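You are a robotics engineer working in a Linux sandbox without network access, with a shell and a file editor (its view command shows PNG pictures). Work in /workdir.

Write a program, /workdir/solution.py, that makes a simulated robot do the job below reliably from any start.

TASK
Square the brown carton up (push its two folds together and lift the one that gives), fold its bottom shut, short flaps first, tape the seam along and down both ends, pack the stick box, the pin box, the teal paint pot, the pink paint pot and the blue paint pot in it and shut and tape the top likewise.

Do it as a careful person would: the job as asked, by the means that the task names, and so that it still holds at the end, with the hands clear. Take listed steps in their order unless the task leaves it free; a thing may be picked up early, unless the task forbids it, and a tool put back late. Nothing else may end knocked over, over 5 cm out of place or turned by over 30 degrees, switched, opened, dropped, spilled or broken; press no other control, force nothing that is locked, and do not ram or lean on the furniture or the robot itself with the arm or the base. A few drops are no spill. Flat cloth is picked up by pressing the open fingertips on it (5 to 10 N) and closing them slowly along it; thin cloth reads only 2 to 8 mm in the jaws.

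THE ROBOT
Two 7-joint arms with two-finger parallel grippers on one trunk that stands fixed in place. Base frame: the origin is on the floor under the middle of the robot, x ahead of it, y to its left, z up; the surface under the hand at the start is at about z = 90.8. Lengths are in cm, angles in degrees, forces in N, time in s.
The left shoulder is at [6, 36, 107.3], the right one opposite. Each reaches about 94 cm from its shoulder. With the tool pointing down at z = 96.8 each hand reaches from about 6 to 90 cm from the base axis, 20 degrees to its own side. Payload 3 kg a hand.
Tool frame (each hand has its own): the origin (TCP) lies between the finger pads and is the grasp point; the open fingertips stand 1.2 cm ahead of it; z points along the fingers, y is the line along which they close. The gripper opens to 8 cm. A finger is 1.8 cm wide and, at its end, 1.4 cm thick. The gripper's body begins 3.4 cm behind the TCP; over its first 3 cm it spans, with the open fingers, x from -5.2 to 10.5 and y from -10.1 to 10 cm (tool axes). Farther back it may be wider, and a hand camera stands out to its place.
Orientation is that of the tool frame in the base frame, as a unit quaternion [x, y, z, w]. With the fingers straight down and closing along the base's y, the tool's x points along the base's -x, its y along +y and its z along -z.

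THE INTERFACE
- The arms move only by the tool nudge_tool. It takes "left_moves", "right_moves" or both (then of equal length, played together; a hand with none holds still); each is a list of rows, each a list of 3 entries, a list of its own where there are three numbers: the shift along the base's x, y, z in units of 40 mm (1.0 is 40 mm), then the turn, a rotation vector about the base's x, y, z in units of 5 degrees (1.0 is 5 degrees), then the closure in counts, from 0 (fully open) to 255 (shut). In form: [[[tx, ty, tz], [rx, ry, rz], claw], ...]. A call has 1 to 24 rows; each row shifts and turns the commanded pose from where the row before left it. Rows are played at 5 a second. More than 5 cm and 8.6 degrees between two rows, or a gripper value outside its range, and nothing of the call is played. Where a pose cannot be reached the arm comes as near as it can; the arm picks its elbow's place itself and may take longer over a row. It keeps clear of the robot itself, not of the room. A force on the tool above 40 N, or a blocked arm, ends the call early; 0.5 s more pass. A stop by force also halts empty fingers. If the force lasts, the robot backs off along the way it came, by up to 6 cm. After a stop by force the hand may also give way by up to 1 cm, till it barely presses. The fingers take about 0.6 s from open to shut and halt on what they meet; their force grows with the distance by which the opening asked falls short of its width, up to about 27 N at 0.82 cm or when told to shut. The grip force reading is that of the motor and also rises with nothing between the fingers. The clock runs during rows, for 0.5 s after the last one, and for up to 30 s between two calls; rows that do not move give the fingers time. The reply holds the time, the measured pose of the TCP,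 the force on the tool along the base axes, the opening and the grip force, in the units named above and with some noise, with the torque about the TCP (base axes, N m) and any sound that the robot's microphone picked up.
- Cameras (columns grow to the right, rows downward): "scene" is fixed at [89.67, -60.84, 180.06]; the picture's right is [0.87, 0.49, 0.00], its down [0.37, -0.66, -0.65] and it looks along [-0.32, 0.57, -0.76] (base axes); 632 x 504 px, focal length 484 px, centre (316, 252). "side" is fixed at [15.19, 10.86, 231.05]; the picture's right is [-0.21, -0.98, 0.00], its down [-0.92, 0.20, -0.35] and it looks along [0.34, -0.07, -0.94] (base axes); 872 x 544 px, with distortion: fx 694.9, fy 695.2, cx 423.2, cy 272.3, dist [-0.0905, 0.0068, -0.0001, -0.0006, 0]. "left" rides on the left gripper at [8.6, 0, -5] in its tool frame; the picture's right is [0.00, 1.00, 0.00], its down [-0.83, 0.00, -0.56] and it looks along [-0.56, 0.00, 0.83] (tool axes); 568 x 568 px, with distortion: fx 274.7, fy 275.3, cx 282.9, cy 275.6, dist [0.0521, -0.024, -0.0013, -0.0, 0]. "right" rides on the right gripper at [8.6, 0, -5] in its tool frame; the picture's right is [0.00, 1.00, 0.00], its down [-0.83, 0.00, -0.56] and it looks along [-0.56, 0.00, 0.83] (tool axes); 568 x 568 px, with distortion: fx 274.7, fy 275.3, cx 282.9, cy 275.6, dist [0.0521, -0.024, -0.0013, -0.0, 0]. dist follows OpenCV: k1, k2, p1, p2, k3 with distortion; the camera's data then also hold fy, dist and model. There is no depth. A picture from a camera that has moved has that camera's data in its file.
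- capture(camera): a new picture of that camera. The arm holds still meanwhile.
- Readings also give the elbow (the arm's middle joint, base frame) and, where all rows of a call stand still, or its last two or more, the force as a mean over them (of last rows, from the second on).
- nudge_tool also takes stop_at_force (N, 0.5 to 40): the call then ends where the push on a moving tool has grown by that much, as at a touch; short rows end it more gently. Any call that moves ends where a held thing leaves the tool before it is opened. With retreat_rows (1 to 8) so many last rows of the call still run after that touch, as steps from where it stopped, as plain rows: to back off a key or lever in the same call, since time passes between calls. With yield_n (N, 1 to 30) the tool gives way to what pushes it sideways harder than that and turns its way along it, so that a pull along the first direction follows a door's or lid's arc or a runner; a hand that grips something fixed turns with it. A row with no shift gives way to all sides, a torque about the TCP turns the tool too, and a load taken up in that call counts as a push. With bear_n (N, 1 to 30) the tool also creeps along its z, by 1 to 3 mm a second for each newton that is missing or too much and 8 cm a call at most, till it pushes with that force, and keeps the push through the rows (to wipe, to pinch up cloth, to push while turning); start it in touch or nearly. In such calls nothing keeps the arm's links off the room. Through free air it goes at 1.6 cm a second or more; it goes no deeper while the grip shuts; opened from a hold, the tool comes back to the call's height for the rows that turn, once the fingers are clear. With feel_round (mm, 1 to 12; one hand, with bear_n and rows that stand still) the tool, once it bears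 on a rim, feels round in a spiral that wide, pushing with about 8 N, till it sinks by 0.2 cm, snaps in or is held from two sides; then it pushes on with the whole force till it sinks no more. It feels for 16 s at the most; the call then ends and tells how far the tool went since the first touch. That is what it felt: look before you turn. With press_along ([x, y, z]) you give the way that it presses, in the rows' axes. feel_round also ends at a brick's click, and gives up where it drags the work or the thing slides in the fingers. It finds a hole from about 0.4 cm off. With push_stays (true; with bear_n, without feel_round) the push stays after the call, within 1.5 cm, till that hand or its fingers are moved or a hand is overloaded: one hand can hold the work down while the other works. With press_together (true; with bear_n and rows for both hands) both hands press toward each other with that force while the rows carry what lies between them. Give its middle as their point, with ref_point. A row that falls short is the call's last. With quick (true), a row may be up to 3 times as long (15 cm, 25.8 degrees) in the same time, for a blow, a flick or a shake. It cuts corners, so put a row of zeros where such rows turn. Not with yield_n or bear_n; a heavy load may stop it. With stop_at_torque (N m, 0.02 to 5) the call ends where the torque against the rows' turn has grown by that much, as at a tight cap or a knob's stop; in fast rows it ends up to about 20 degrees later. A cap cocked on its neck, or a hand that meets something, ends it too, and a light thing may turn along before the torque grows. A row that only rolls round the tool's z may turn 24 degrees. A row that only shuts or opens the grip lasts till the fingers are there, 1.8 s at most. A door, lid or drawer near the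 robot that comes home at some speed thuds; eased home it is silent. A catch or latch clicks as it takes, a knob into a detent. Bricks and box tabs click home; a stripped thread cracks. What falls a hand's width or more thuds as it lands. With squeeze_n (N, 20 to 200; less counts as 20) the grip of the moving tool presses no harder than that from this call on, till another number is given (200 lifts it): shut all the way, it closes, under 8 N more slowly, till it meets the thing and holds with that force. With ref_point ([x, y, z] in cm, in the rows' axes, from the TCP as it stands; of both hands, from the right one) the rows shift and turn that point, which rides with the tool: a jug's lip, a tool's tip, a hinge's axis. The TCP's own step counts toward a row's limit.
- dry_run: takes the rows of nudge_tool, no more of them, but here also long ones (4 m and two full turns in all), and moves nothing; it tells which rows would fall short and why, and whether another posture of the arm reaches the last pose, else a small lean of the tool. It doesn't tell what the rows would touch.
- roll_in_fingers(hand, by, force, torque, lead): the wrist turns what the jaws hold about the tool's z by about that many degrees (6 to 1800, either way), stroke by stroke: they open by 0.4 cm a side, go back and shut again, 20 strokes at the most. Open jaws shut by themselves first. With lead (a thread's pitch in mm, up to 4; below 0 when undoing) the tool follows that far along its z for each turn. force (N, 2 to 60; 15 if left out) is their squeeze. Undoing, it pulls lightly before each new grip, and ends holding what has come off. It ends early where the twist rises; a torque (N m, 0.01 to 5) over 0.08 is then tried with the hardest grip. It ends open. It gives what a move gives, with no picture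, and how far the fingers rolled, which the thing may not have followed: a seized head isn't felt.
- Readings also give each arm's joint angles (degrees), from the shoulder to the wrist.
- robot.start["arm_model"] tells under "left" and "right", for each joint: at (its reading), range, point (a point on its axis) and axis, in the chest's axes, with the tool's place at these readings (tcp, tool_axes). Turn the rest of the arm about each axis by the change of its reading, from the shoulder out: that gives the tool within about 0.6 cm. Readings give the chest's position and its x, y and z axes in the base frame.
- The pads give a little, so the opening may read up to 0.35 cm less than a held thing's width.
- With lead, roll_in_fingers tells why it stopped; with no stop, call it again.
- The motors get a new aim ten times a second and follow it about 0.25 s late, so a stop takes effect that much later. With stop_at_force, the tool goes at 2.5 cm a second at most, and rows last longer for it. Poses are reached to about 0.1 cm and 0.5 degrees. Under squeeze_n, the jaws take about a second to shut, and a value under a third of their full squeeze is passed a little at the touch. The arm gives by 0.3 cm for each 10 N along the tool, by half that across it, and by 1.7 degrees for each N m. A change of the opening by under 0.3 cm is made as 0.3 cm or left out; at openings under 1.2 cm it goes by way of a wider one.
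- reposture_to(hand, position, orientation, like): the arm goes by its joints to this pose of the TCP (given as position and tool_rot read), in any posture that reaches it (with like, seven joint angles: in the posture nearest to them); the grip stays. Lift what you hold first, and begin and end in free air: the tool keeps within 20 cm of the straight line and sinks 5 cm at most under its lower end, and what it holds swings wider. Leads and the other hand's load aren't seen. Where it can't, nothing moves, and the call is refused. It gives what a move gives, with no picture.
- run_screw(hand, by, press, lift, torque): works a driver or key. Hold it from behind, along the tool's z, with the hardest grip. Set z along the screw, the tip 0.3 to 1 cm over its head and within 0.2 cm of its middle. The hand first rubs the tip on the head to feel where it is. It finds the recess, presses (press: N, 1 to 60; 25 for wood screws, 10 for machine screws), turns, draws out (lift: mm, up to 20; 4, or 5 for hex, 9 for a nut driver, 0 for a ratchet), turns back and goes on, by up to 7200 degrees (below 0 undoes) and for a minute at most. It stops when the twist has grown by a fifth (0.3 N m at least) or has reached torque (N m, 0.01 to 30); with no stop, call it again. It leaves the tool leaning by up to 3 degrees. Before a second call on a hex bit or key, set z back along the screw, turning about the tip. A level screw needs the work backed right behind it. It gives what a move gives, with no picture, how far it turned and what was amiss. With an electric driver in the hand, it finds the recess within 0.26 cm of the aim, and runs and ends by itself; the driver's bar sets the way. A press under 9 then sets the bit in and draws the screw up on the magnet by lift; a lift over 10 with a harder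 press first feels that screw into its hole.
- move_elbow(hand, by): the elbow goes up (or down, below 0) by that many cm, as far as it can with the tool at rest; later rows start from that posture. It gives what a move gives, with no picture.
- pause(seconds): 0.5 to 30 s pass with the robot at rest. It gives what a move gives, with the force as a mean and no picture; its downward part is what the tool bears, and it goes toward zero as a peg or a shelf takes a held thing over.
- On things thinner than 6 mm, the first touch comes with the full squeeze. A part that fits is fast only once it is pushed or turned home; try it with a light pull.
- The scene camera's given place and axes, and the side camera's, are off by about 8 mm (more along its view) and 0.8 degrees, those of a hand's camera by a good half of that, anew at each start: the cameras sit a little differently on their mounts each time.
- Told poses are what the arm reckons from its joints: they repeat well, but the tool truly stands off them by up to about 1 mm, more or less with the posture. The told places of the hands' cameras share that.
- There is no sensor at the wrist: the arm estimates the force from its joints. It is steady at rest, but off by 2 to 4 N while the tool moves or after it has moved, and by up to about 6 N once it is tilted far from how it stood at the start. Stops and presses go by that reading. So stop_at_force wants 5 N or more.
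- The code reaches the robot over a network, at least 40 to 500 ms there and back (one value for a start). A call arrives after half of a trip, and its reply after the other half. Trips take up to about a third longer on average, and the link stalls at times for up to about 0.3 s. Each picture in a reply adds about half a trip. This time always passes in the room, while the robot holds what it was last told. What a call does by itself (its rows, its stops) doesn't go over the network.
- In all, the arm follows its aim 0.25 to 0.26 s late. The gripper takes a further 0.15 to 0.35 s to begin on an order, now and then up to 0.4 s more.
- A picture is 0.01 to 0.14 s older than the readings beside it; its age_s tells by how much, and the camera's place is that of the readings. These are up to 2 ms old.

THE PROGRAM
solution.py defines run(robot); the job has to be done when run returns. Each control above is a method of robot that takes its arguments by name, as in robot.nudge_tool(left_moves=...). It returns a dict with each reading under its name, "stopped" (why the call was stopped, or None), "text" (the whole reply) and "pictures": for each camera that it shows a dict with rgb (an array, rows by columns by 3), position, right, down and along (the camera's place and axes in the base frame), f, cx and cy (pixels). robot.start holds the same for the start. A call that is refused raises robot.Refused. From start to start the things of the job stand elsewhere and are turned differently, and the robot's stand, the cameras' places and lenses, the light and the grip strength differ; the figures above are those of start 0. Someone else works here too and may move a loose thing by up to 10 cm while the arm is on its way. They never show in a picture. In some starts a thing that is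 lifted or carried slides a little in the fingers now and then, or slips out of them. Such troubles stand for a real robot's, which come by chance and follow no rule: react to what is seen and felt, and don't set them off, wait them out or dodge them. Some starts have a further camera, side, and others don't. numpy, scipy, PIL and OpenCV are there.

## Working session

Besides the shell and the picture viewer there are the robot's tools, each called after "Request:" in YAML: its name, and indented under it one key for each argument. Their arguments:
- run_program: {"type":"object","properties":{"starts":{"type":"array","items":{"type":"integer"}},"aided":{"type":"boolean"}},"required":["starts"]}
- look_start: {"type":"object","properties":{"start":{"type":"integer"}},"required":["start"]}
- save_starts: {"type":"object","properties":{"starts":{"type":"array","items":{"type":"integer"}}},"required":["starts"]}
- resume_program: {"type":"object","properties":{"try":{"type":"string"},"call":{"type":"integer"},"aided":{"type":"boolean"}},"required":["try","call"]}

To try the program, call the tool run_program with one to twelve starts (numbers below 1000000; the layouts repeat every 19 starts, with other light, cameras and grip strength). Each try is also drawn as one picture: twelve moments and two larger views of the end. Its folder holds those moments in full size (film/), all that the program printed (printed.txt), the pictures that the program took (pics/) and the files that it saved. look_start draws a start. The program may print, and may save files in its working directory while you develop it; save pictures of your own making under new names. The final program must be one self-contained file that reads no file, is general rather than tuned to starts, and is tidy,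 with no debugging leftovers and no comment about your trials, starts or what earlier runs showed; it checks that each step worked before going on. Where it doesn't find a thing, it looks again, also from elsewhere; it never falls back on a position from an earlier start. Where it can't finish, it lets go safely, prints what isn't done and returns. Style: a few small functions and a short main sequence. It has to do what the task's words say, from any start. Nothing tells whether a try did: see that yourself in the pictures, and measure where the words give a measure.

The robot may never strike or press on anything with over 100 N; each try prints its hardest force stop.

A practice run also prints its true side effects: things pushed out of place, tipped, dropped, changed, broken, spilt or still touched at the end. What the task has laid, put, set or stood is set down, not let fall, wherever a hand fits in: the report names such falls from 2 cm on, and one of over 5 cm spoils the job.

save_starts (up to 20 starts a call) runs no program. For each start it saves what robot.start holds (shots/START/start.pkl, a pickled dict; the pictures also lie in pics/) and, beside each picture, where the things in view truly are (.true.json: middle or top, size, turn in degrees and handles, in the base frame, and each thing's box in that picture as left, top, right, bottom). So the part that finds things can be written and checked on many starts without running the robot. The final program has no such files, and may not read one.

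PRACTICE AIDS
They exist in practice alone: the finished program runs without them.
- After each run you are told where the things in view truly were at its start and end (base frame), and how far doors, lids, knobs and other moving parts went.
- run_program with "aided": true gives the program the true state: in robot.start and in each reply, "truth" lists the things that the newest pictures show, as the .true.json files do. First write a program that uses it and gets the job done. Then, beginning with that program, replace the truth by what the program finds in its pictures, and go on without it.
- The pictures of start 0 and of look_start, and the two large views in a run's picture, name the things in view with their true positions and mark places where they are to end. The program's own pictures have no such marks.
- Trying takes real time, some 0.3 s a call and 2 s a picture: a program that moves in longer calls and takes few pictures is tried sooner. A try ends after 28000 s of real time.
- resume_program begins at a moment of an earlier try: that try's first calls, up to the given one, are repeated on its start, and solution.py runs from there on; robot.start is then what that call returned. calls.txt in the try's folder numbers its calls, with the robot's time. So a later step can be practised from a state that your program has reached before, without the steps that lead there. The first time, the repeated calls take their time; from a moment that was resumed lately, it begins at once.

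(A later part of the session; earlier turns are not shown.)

View /workdir/view/a.png

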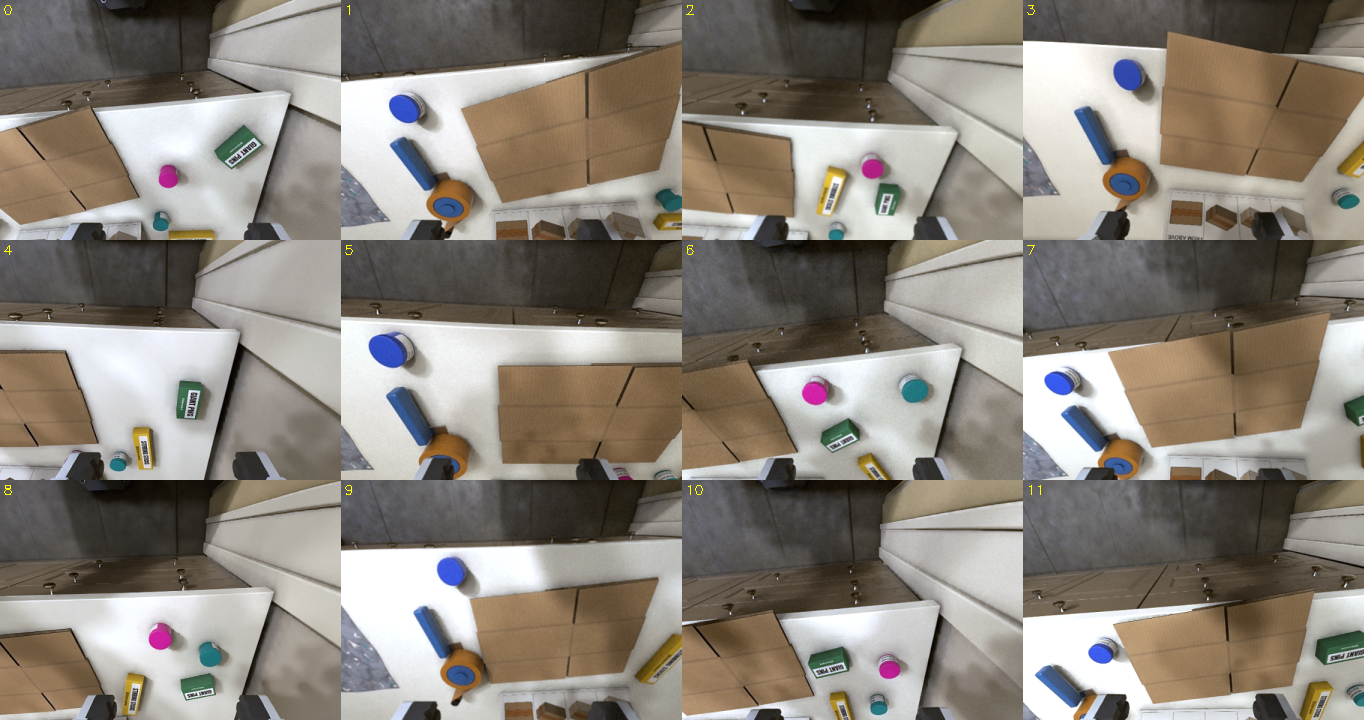

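```bash
cd /workdir && ls dev && wc -l dev/*.py
```

```text
cam.py
core.py
crop.py
dbg.py
fake.py
kin.py
last.sh
lastc.py
lay.py
lib0.py
mk.sh
mont.py
off.py
pack.py
steps.py
t.py
t_chain.py
t_flip.py
t_long1.py
t_long2.py
t_pack.py
t_pinch.py
t_short.py
t_square.py
t_stand.py
   33 dev/cam.py
  235 dev/core.py
   15 dev/crop.py
   22 dev/dbg.py
   42 dev/fake.py
   18 dev/kin.py
    8 dev/lastc.py
   15 dev/lay.py
  151 dev/lib0.py
   18 dev/mont.py
    3 dev/off.py
  215 dev/pack.py
  157 dev/steps.py
   16 dev/t.py
   11 dev/t_chain.py
   11 dev/t_flip.py
   19 dev/t_long1.py
   28 dev/t_long2.py
   10 dev/t_pack.py
   13 dev/t_pinch.py
   28 dev/t_short.py
   26 dev/t_square.py
   25 dev/t_stand.py
 1119 total
```

```bash
cd /workdir && cat dev/core.py
```

```text
"""Erects a flat carton, tapes its bottom, packs five things in it and tapes its top.

Lengths are in cm, angles in degrees, forces in N. A pose is a pair (position, rotation matrix).
"""
from itertools import product

import cv2
import numpy as np
from scipy.optimize import least_squares, minimize
from scipy.spatial.transform import Rotation

HANDS = ("left", "right")
SIDE = {"left": 1, "right": -1}
X, Y, Z = np.eye(3)


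class Failed(Exception):
    """A step did not work."""


class Slipped(Failed):
    """A held thing left the fingers."""


# ---------------------------------------------------------------- geometry

def vec(*values):
    return np.array(values, float)


def sin(angle):
    return np.sin(np.radians(angle))


def cos(angle):
    return np.cos(np.radians(angle))


def norm(v):
    return np.linalg.norm(v, axis=-1)


def rot(axis, angle):
    return cv2.Rodrigues(np.asarray(axis, float) * np.radians(angle) / norm(axis))[0]


def turn_between(start, end):
    return Rotation.from_matrix(end @ start.T).as_rotvec(degrees=True)


def tool(along, camera):
    """The tool's rotation, given the way its fingers point and the side its camera is on."""
    z = along / norm(along)
    y = np.cross(z, camera)
    y /= norm(y)
    return np.column_stack([np.cross(y, z), y, z])


def between(start, end, step, turn):
    """Poses from start (left out) to end, at most `step` and `turn` apart."""
    shift, twist = end[0] - start[0], turn_between(start[1], end[1])
    n = int(np.ceil(max(norm(shift) / step, norm(twist) / turn, 1) - 1e-6))
    return [(start[0] + shift * k, Rotation.from_rotvec(twist * k, degrees=True).as_matrix() @ start[1])
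            for k in np.arange(1, n + 1) / n]


class Site:
    """A frame that stands upright at a place, turned by a yaw."""

    def __init__(self, at, yaw):
        self.at, self.yaw, self.axes = vec(*at), yaw, rot(Z, yaw)

    def world(self, points):
        return self.at + np.asarray(points, float) @ self.axes.T

    def local(self, points):
        return (np.asarray(points, float) - self.at) @ self.axes

    def moved(self, shift, turn=0):
        return Site(self.world(shift), self.yaw + turn)

    def toward(self, other, share):
        return Site(self.at + (other.at - self.at) * share, self.yaw + (other.yaw - self.yaw) * share)

    def pose(self, point, rotation, tip=(0, 0, 0)):
        """The pose that brings the tool's point `tip` to a point of this frame."""
        return self.world(point - rotation @ vec(*tip)), self.axes @ rotation


# ---------------------------------------------------------------- arms

class Arm:
    """The kinematics of one arm, for choosing postures and testing reach."""

    def __init__(self, model, chest):
        self.model, self.chest = model, vec(*chest)
        self.low, self.high = np.array(model["range"], float).T + [[4], [-4]]
        self.low[3] = 28
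        self.shoulder = self.forward(model["at"])[2][1]

    def forward(self, joints):
        rotation, shift, points, axes = np.eye(3), self.chest, [], []
        for axis, point, angle, zero in zip(self.model["axis"], self.model["point"], joints, self.model["at"]):
            points.append(rotation @ point + shift)
            axes.append(rotation @ axis)
            rotation = rotation @ rot(axis, angle - zero)
            shift = points[-1] - rotation @ point
        return (rotation @ self.model["tcp"] + shift, rotation @ np.transpose(self.model["tool_axes"]),
                np.array(points), np.array(axes))

    def inverse(self, joints, pose, elbow=None):
        """The joints near the given ones that reach the pose, or None; `elbow` fixes the third joint."""
        for _ in range(40):
            tcp, rotation, points, axes = self.forward(joints)
            slope = np.vstack([np.cross(axes, tcp - points).T, 20 * axes.T])
            error = np.r_[pose[0] - tcp, 20 * np.radians(turn_between(rotation, pose[1]))]
            if elbow is not None:
                slope = np.vstack([slope, 20 * np.eye(7)[2]])
                error = np.r_[error, 20 * np.radians(elbow - joints[2])]
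            if norm(error) < 0.05:
                return joints
            step = np.degrees(slope.T @ np.linalg.solve(slope @ slope.T + np.eye(len(error)), error))
            joints = np.clip(joints + step * min(1, 25 / abs(step).max()), self.low, self.high)
        return None

    def follow(self, joints, way):
        """The joints along a way of poses, or None where it can't be followed."""
        trail = [joints]
        for start, end in zip(way, way[1:]):
            for pose in between(start, end, 5, 12):
                trail.append(self.inverse(trail[-1], pose))
                if trail[-1] is None:
                    return None
        return np.array(trail)

    def spans(self, pose):
        """A quick test of whether the wrist would be within the arm's length."""
        offset = (self.shoulder - pose[0]) @ pose[1]
        return np.hypot(norm(offset[:2]) - 8.8, offset[2] + 21) < 70.5

    def leftmost(self, joints):
        """How far to the left the forearm reaches, or the elbow once it is well ahead of the trunk."""
        tcp, rotation, points, axes = self.forward(joints)
        elbow = points[3, 1] + 11.5 - max(0, self.shoulder[0] + 18 - points[3, 0])
        return max(elbow, points[5, 1] + 7.5 * max(-axes[5, 1], 0) + 6, tcp[1] - 22 * rotation[1, 2] + 6)

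    def posture(self, way, limit):
        """The joints at a way's first pose from which it can be followed, tucked in so as to stay right of y = limit.

        Also tells by how much the limit is passed; that is infinite where the way can't be followed.
        """
        best = None, np.inf
        for elbow in (0, -20, -40, -60, 20):
            for forearm, wrist in product((0, -100, 100), (-45, -150, 60)):
                joints = self.inverse(vec(20 - elbow / 2, 10, elbow, 100, forearm, 70, wrist), way[0], elbow)
                trail = None if joints is None else self.follow(joints, way)
                if trail is not None:
                    best = min(best, (joints, max(map(self.leftmost, trail)) - limit), key=lambda option: option[1])
                    break
            if best[1] <= 0:
                break
        return best


class Rig:
    """The robot, moved by absolute poses."""

    def __init__(self, robot):
        self.robot, self.reply = robot, robot.start
        self.arm = {h: Arm(robot.start["arm_model"][h], robot.start["chest position"]) for h in HANDS}
        self.aim = {h: self.pose(h) for h in HANDS}
        self.opening = {h: 8.0 for h in HANDS}
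        self.limit = self.arm["left"].shoulder[1] + 4

    def pose(self, hand):
        return vec(*self.reply[hand + "_position"]), Rotation.from_quat(self.reply[hand + "_tool_rot"]).as_matrix()

    def force(self, hand):
        return vec(*self.reply[hand + "_contact_force"])

    def width(self, hand):
        return self.reply[hand + "_gripper_width"]

    def move(self, step=4.0, turn=8.0, touch=None, **ways):
        """Leads one or both hands through lists of poses. With `touch`, tells whether that force stopped them."""
        rows = {h: [] for h in ways}
        for poses in zip(*ways.values()):
            n = max(len(between(self.aim[h], pose, step, turn)) for h, pose in zip(ways, poses))
            for h, pose in zip(ways, poses):
                shift, twist = pose[0] - self.aim[h][0], turn_between(self.aim[h][1], pose[1])
                rows[h] += [[list(shift / n / 4), list(twist / n / 5), round(255 * (1 - self.opening[h] / 8))]] * n
                self.aim[h] = pose
        options = {"stop_at_force": touch} if touch else {}
        for first in range(0, max(map(len, rows.values())), 24):
            self.reply = self.robot.nudge_tool(**{h + "_moves": rows[h][first:first + 24] for h in ways}, **options)
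            why = self.reply["stopped"] or "".join(str(v) for k, v in self.reply.items() if "reach" in k)
            if why:
                self.aim.update({h: self.pose(h) for h in ways})
                if "left the tool" in why:
                    raise Slipped(why)
                if touch and self.reply["stopped"]:
                    return True
                raise Failed("the arm was stopped: " + why)
        return False

    def both(self, pairs, **options):
        self.move(left=[pair[0] for pair in pairs], right=[pair[1] for pair in pairs], **options)

    def shift(self, hand, by, **options):
        return self.move(**{hand: [(self.aim[hand][0] + by, self.aim[hand][1])]}, **options)

    def press(self, hand, force):
        """Presses down until the hand bears about this force."""
        for _ in range(8):
            missing = force - self.force(hand)[2]
            if missing < 1.5:
                break
            self.shift(hand, -Z * min(0.5, missing / 22))

    def grip(self, **openings):
        self.opening.update(openings)
        self.move(**{h: [self.aim[h]] * 5 for h in openings})

    def ready(self, hand, way):
        """Goes through free air to a way's first pose, in a posture that suits the whole way."""
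        joints = self.arm[hand].posture(way, self.limit)[0]
        if joints is None:
            raise Failed(f"the {hand} hand can't reach {way[-1][0].round()}")
        self.reply = self.robot.reposture_to(hand=hand, position=list(way[0][0]), like=list(joints),
                                             orientation=list(Rotation.from_matrix(way[0][1]).as_quat()))
        self.aim[hand] = way[0]
        if self.reply["stopped"]:
            self.aim[hand] = self.pose(hand)
            raise (Slipped if "left the tool" in self.reply["stopped"] else Failed)(self.reply["stopped"])
```

```bash
cd /workdir && cat dev/steps.py
```

```text
# ---------------------------------------------------------------- folding

AWAY = tool(-Z, X)


def turn_carton(rig, rim, goal, flare=0):
    """Takes the long flaps by their top edges, bends them out by `flare` and slides the carton to a new place and yaw."""
    def pinches(site, bend=0, back=0):
        grips = rot(X, -30) @ tool(-Z, Y), rot(X, -15) @ tool(-Z, -Y)
        return [site.pose(vec(8.67 * side, y, 0) + rot(Y, bend * side) @ (7 * Z), rot(Y, bend * side) @ grip, tip=(0, 0, back))
                for side, y, grip in zip((1, -1), (8, -1), grips)]
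    way = [pinches(rim), pinches(rim, flare / 2), pinches(rim, flare), pinches(rim, flare / 2)]
    way += [pinches(Site(rim.at + (goal.at - rim.at) * k, rim.yaw + (goal.yaw - rim.yaw) * k), flare / 4)
            for k in np.linspace(0, 1, 17)]
    for i, hand in enumerate(HANDS):
        rig.ready(hand, [pair[i] for pair in [pinches(rim, 0, 8)] + way])
    rig.opening.update(left=7, right=7)
    rig.both(way[:1], step=1.5)
    rig.grip(left=0, right=0)
    P(rig,'pinched')
    rig.both(way[1:3], turn=5); P(rig,'flared')
    rig.both(way[3:], turn=5)
    P(rig,'turned')
    rig.grip(left=5, right=5)
    rig.both([pinches(goal, flare / 4, 5)], step=1.5)


def fold_long_flaps(rig, rim):
    """Folds the long flaps over the short ones; the left hand ends holding both down."""
    def pinch(angle, y=-9.7):
        fold = rot(Y, -angle)
        return rim.pose(vec(8.5, y, 0) + fold @ [0.17, 0, 7], fold @ tool(Y, Z))

    def holding(x, z):
        return rim.pose(vec(x, 0, z), rot(Y, -30) @ AWAY, tip=(-0.9, 0, 1.2))

    def pushing(x, z, edge=0.9):
        return rim.pose(vec(x, -1, z), rot(Y, -30) @ AWAY, tip=(edge, 0, 1.2))

    def on_flap(angle, radius):
        return -8.5 + radius * sin(angle) - 0.35 * cos(angle), radius * cos(angle) + 0.35 * sin(angle)

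    def astride(x, z, lean=10):
        return rim.pose(vec(x, -0.5, z), rot(X, lean) @ tool(-Z, -Y), tip=(0, 4, 1.2))

    rig.ready("right", [pinch(0, -19), pinch(0), pinch(61), pinch(61, -17)])
    rig.ready("left", [holding(0, 12), holding(1, 0)])
    rig.opening.update(left=8, right=5)
    rig.both([(holding(1, 4), pinch(0, -15))], step=2)
    rig.both([(holding(1, -0.5), pinch(0))], step=0.8)
    rig.grip(right=0)
    P(rig,'held')
    rig.move(right=[pinch(a) for a in range(5, 46, 5)], turn=3)
    P(rig,45)
    rig.move(left=[holding(0, 8), holding(-2, 11)], step=1.2)
    rig.move(right=[pinch(a) for a in (50, 55, 61)], turn=3)
    P(rig,61)
    rig.move(left=[pushing(-11, 11), pushing(-10.5, 6.5)])
    for As in ((0,10,20),(30,40),(50,60),(70,80,88)):
        rig.move(left=[pushing(*on_flap(a, np.interp(a,[50,70],[6.5,5])), np.interp(a, [50, 70], [0.9, -0.9])) for a in As], step=0.7)
        P(rig,As[-1])
    rig.move(left=[pushing(*on_flap(50, 6.5)), pushing(-8, 8), pushing(-8, 10)], step=1.5)
    P(rig,'up')
    rig.move(left=[astride(-9, 9), astride(-7, 5.5)])
    rig.move(left=[astride(*on_flap(a, 5)) for a in (35, 48, 61)], step=0.7)
    P(rig,'astride')
    rig.grip(right=1.25)
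    rig.move(right=[pinch(61, -17)], step=1.5)
    P(rig,'out')
    rig.shift("right", vec(-3, -16, 6))
    rig.move(left=[astride(-4, 1.7, 15), astride(-4, 1.4, 24)], step=0.7, turn=3)
    P(rig,'low')
    rig.move(left=[astride(-4, 0.2, 24)], step=0.3)
    rig.press("left", 18)
    P(rig,'down')


# ---------------------------------------------------------------- taping

GUN_LEAN = 17
GUN_HOLD = vec(4.4, 0, 0)
ROLLER = vec(23.4, -3.25, 0)
GUN_GRIP = rot(Y, -GUN_LEAN) @ tool(-Z, -X)


def roller_at(lid, y, z, tilt, x=0):
    return lid.pose(vec(x, y, z), rot(X, tilt) @ rot(Y, 90) @ GUN_GRIP, tip=(ROLLER - GUN_HOLD) @ GUN_GRIP)


def tape(rig, lid, gun):
    at = lambda y, z, t, x=0: roller_at(lid, y, z, t, x + 1)
    above = lambda z, x=0: gun.pose(GUN_HOLD + [x, 0, z], GUN_GRIP)
    hanging = above(36, -8)[0], at(0, 0, 20)[1]
    rig.ready("right", [above(14), above(0), above(14, -4), hanging, at(15.5, 3, 22)])
    rig.opening["right"] = 5.5
    rig.move(right=[above(6), above(0)], step=1.5)
    rig.grip(right=0)
    rig.move(right=[above(3), above(14, -4), hanging], step=2, turn=4)
    P(rig,'hanging'); G(rig)
    rig.move(right=[at(15.5, 3, 22, 14), at(15.5, 3, 22)], step=2, turn=4)
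    P(rig,'over'); G(rig); snap(rig,'left'); snap(rig,'right')
    rig.move(right=[at(15.5, -6.5, 15)], step=1.5)
    rig.move(right=[at(12, -6.5, 15)], step=0.4)
    P(rig,'wall'); G(rig)
    rig.move(right=[at(12, -0.5, 20)], step=0.4)
    P(rig,'up'); G(rig)
    rig.move(right=[at(12.9, -0.1, 22), at(13, 0.6, 22), at(12.9, 1.7, 22), at(11.5, 1.7, 22)], step=0.4)
    P(rig,'edge'); G(rig)
    rig.move(right=[at(11.5, 0.9, 22)], step=0.3)
    P(rig,'top'); G(rig)
    rig.move(right=[at(6, 0.9, 8)], step=0.5)
    P(rig,'top6'); G(rig); snap(rig,'left')
    beside = lambda x, z: lid.pose(vec(x, -1, z), rot(Y, -58) @ AWAY, tip=(-0.9, 0, 1.2))
    rig.shift("left", vec(-2, 3, 4), step=1)
    rig.move(left=[beside(-12, 7), beside(-6.5, 1.5)])
    rig.move(left=[beside(-6.5, -0.3)], step=0.3)
    rig.press("left", 16)
    P(rig,'beside')
    rig.move(right=[at(0, 0.7, 25)], step=0.6, turn=2); P(rig,'top0')
    rig.move(right=[at(-8, 0.3, 45)], step=0.6, turn=2); P(rig,'top-8')
    rig.move(right=[at(-12.3, 0.1, 55)], step=0.6, turn=2)
    P(rig,'top-12'); G(rig)
    rig.move(right=[at(-13.6, 0.2, 58), at(-12.7, -0.8, 60)], step=0.4)
    P(rig,'edge')
    rig.move(right=[at(-12.5, -3.5, 60)], step=0.4); P(rig,'down')
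    rig.move(right=[at(-12.5, -7, 60)], step=0.4); P(rig,'down'); G(rig)
    for a in (48,42,37):
        rig.move(right=[at(-13, -7, a)], turn=2)
        P(rig,a)
    rig.move(right=[at(-17, -6, 37), at(-19, 0, 20, 10)], step=1.5)
    rig.shift("left", vec(-2, 5, 8), step=2)
    rig.move(right=[hanging, above(14, -4), above(3)], step=2, turn=4); G(rig)
    rig.move(right=[above(0)], step=0.4); P(rig,'laid'); G(rig)
    rig.grip(right=5)
    rig.move(right=[above(14)], step=2); print(T_(rig,'blue tape gun'))


# ---------------------------------------------------------------- turning over

def turn_over(rig, foot):
    """Takes the carton between both hands by its long walls and stands it on its other end."""
    def hands(angle, height, gap=-0.45):
        lean = 10 * cos(angle)
        return [foot.pose(vec(side * (8.85 + gap + 0.9 * abs(sin(lean))), 0, height),
                          rot(X, -angle) @ rot(Y, -side * lean) @ tool(-side * X, -Z), tip=(0, 0, 1.2)) for side in (-1, 1)]
    way = [hands(angle, 19.5) for angle in range(0, 181, 6)]
    leave = [hands(180, 7.5, 1), hands(180, 10, 2.5), hands(180, 26, 2.5)]
    for i, hand in enumerate(HANDS):
        rig.ready(hand, [pair[i] for pair in [hands(0, 34, 2), hands(0, 11.5, 2)] + way + leave])
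    rig.opening.update(left=8, right=8)
    rig.both([hands(0, 11.5, 2)], step=2)
    rig.both([hands(0, 11.5)], step=0.4); P(rig,'squeeze')
    rig.both(way[:16], step=1.5); P(rig,'tipped')
    rig.both(way[16:] + [hands(180, 8.5)], step=1.5); P(rig,'over')
    rig.both([hands(180, 7.4)], step=0.3); P(rig,'set')
    rig.both(leave, step=1.5); P(rig,'free')
```

```bash
cd /workdir && cat dev/pack.py
```

```text
# ---------------------------------------------------------------- fetching and packing

SIZES = {"blue paint pot": (4.8, 4.8, 4), "teal paint pot": (4.8, 4.8, 4), "pink paint pot": (4.8, 4.8, 4),
         "pin box": (8.5, 5, 3.6), "stick box": (15.5, 4.5, 2.8)}
LANE = 2.9  # the hand with its camera fills the carton's width when its fingers are this far off the seam
HOLD_OFFSET = {"pin box": 0.7, "stick box": -LANE}


def room(points, solids):
    """The least distance of the points from upright blocks, each given as (site, size)."""
    gaps = [norm(np.maximum(abs(site.local(points)) - vec(*size) * [0.5, 0.5, 1], 0)).min() for site, size in solids]
    return min(gaps, default=np.inf)


def lattice(xs, ys, zs):
    return np.array(list(product(xs, ys, zs)), float)


def footprint(site, size):
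    return site.world(lattice(np.linspace(-0.5, 0.5, 9), np.linspace(-0.5, 0.5, 5), [0]) * size)


def hand_points(pose, opening):
    jaw = opening / 2
    points = np.vstack([lattice((-0.9, 0.9), (-jaw - 1.4, -jaw, jaw, jaw + 1.4), [1.2]),
                        lattice((-1, 1), (-jaw - 2.2, jaw + 2.2), [-0.6]),
                        lattice((-2.1, 2.1), np.linspace(-10, 10, 9), (-3.4, -10.5)),
                        lattice((-5.2, 8.2, 11), (-1.7, 1.7), (-4.3, -8.2)),
                        lattice((-5, 5), (-5, 5), (-15, -20, -26))])
    return pose[0] + points @ pose[1].T


def leaning(azimuth, lean):
    """The tool pointing down with its camera toward an azimuth, then tipped so that the camera comes on top."""
    return rot(Z, azimuth) @ rot(Y, -lean) @ AWAY


def lifted(pose, by):
    return pose[0] + by * Z, pose[1]


def wound(hand, azimuths):
    """Those of the camera azimuths that the hand's wrist can turn to, counted as the wrist winds."""
    side = SIDE[hand]
    return [side * turn for turn in (side * np.asarray(azimuths) + 40) % 360 - 40 if turn < 235]


def leeway(rig, hand, pose, opening, solids):
    """How much room the hand has at a pose; none where it is out of reach."""
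    points = hand_points(pose, opening)
    return rig.arm[hand].spans(pose) * min(room(points, solids), rig.limit - points[:, 1].max())


def upright_holds(rig, hand, name, site, solids):
    """The camera azimuths and poses with which the hand can take a thing straight from above, roomiest first."""
    holds = []
    for azimuth in wound(hand, np.arange(0, 360, 30) if "pot" in name else [site.yaw, site.yaw + 180]):
        rotation = leaning(azimuth, 0)
        pose = site.at + rotation @ [HOLD_OFFSET.get(name, 0), 0, 0.8 - SIZES[name][2]], rotation
        gap = leeway(rig, hand, pose, 7.2, solids)
        if gap > 0.6 and rig.arm[hand].spans(lifted(pose, 8)):
            holds.append((min(gap, 3) - abs(sin(azimuth)) / 2, azimuth, pose))
    return sorted(holds, key=lambda hold: -hold[0])


def gate(hand, foot, azimuth):
    """The pose high beside the carton where the hand turns, and where it begins and ends each errand."""
    return foot.world([0, 21 * SIDE[hand], 25]), leaning(azimuth, 0)


def parking_spots(rig, hand, name, site, solids):
    """Free spots for a thing, first the near ones from which it can be taken upright."""
    def bearing(point):
        return np.degrees(np.arctan2(*(point - rig.arm[hand].shoulder)[1::-1]))
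    spots = []
    for at in lattice(range(64, 83, 3), SIDE[hand] * np.arange(12, 62, 2.5), site.at[2:]):
        spot = Site(at, site.yaw + bearing(at) - bearing(site.at))
        outline = footprint(spot, SIZES[name])
        if norm(at - site.at) > 2 and room(outline, solids) > 2 and outline[:, 1].max() < rig.limit - 1:
            ease = max((hold[0] for hold in upright_holds(rig, hand, name, spot, solids)), default=-1)
            spots.append((norm(at - site.at) - 10 * ease, spot))
    return [spot for _, spot in sorted(spots, key=lambda entry: entry[0])]


def plan_parking(rig, hand, name, site, solids, foot, keep_free=()):
    """The hand's way to carry a pot, or to slide a box under its fingertips, to a better spot; or None."""
    size, carried = SIZES[name], "pot" in name

    def hold(place, azimuth, lean):
        rotation = leaning(azimuth - site.yaw, lean)
        if carried:
            return place.pose(2.8 * Z, rotation)
        return place.pose((size[2] - 0.4) * Z, rotation, tip=(-0.9 * np.sign(lean), 0, 1.2))

    def clear(place, grip):
        return leeway(rig, hand, hold(place, *grip), 7.2 * carried, solids)

    grips = [grip for grip in product(wound(hand, range(0, 360, 15)), (0, -15, 15, 30, 45, 58)) if clear(site, grip) > 0.5]
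    grips.sort(key=lambda grip: abs(grip[1]) / 20 - min(clear(site, grip), 3))
    tries = 0
    for spot in parking_spots(rig, hand, name, site, [*solids, *keep_free]):
        places = [spot] if carried else [site.toward(spot, k) for k in np.linspace(0.15, 1, 7)]
        if min(room(footprint(place, size), solids) for place in places) < 0.7:
            continue
        for grip in [grip for grip in grips if all(clear(place, grip) > 0.8 for place in places)][:10]:
            start, end, home = hold(site, *grip), hold(spot, *grip), gate(hand, foot, grip[0])
            way = [home, lifted(start, 7), start, end, lifted(end, 12), home]
            if rig.arm[hand].posture(way, rig.limit)[1] < 1:
                return way
            tries += 1
            if tries > 40:
                return None
    return None


def park(rig, hand, name, way):
    rig.ready(hand, way)
    if "pot" in name:
        take(rig, hand, name, way[:3])
        rig.move(**{hand: [lifted(way[2], 6.5), lifted(way[3], 6.5), lifted(way[3], 1)]}, step=1.5, turn=4)
        rig.move(**{hand: way[3:4]}, step=0.3)
        rig.grip(**{hand: 6.5})
    else:
        rig.opening[hand] = 0
        rig.move(**{hand: [way[1], lifted(way[2], 1.5)]}, step=2.5)
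        rig.move(**{hand: way[2:4]}, step=0.6, turn=2)
    rig.move(**{hand: way[4:]}, step=2.5); P(rig,'parked %s %s'%(name,way[3][0].round(1))); I(rig,name,Site([0,0,0],0))


def plan_packing(rig, hand, name, site, solids, foot, slot):
    """The hand's way from above a thing down to it, over the carton's flaps and into its slot, or None."""
    lane, end = slot
    last = 180 * SIDE[hand] * (lane > 0)
    depth = SIZES[name][2] + 0.35 * abs(end)
    inside = foot.pose(vec(LANE * lane, 2.3 * end, depth), rot(X, 12 * end) @ leaning(last, 0))
    over = foot.pose(vec(LANE * lane, 0, 24.5), leaning(last, 0))
    for _, azimuth, hold in upright_holds(rig, hand, name, site, solids)[:4]:
        home = gate(hand, foot, azimuth)
        high = next(lifted(hold, z) for z in (20, 16, 12, 8) if rig.arm[hand].spans(lifted(hold, z)))
        way = [home, high, hold, high, home]
        way += [(home[0] + (over[0] - home[0]) * k, leaning(azimuth + (last + foot.yaw - azimuth) * k, 0)) for k in (0.5, 1)]
        way += [lifted(over, -12), inside]
        if rig.arm[hand].posture(way, rig.limit)[1] < 1:
            return way
    return None


def take(rig, hand, name, way):
    """Goes down a way with open fingers and grips the thing at its end."""
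    rig.opening[hand] = 7.2
    rig.move(**{hand: way[:-1] + [lifted(way[-1], 4)]})
    rig.move(**{hand: way[-1:]}, step=0.8)
    rig.grip(**{hand: SIZES[name][1] - 0.8})
    P(rig,'took '+name)
    if abs(rig.width(hand) - SIZES[name][1]) > 0.5:
        raise Slipped(f"the {name} isn't in the fingers")


def put_in(rig, hand, name, way, foot, slot):
    """Sets a thing down in the carton and, unless it belongs in the middle, shoves it to its end."""
    lane, end = slot
    rig.ready(hand, way)
    take(rig, hand, name, way[:3])
    rig.move(**{hand: way[3:-2]}, step=2.5, turn=6); P(rig,'over'); snap(rig,hand)
    rig.move(**{hand: way[-2:-1]}, step=1); P(rig,'half')
    rig.move(**{hand: way[-1:]}, step=0.5); P(rig,'in'); I(rig,name,foot)
    rig.grip(**{hand: SIZES[name][1] + 1.2}); I(rig,name,foot)
    if end:
        def finger(y, z):
            return foot.world([LANE * lane, y * end, z]), way[-2][1]
        rig.move(**{hand: [finger(1, 8)]}, step=0.8)
        rig.grip(**{hand: 0})
        rig.move(**{hand: [finger(-1.3, 8), finger(-1.3, 3.8)]}, step=0.8); P(rig,'behind'); I(rig,name,foot)
        rig.move(**{hand: [finger(1, 3.8)]}, step=0.5)
        for opening in (3, 5.5, 8):
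            rig.grip(**{hand: opening})
        P(rig,'pushed'); I(rig,name,foot)
        rig.opening[hand] = 6
    rig.move(**{hand: [way[-2], way[-3]]}, step=2); snap(rig,hand)


def pack(rig, bench, foot):
    """Packs the five things: the small ones in the corners, then the stick box across the middle."""
    slots = [(1, -1), (-1, -1), (1, 1), (-1, 1), (1, 0)]
    carton = [(foot, (20.5, 25, 19.3))]
    for _ in range(20):
        names = [name for name in SIZES if name in bench.things and (name != "stick box" or len(slots) == 1)]
        errands = [("left" if bench.things[name].at[1] > foot.at[1] else "right", name, bench.things[name],
                    bench.solids(name) + carton) for name in names]
        for hand, name, site, solids in errands:
            way = plan_packing(rig, hand, name, site, solids, foot, slots[0])
            if way:
                break
        try:
            if way:
                put_in(rig, hand, name, way, foot, slots[0])
                del bench.things[name], slots[0]
            else:
                for hand, name, site, solids in errands:
                    way = plan_parking(rig, hand, name, site, solids, foot)
                    if way:
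                        break
                else:
                    raise Failed("can't get at the " + ", the ".join(names))
                park(rig, hand, name, way)
        except Slipped as e:
            print(e)
            rig.opening[hand] = 7.2
            rig.shift(hand, 4 * Z)
        rig.move(**{hand: [(gate(hand, foot, 0)[0] + [-4, 5 * SIDE[hand], 2], rig.aim[hand][1])]})
        if not slots:
            return
        bench.update()
```

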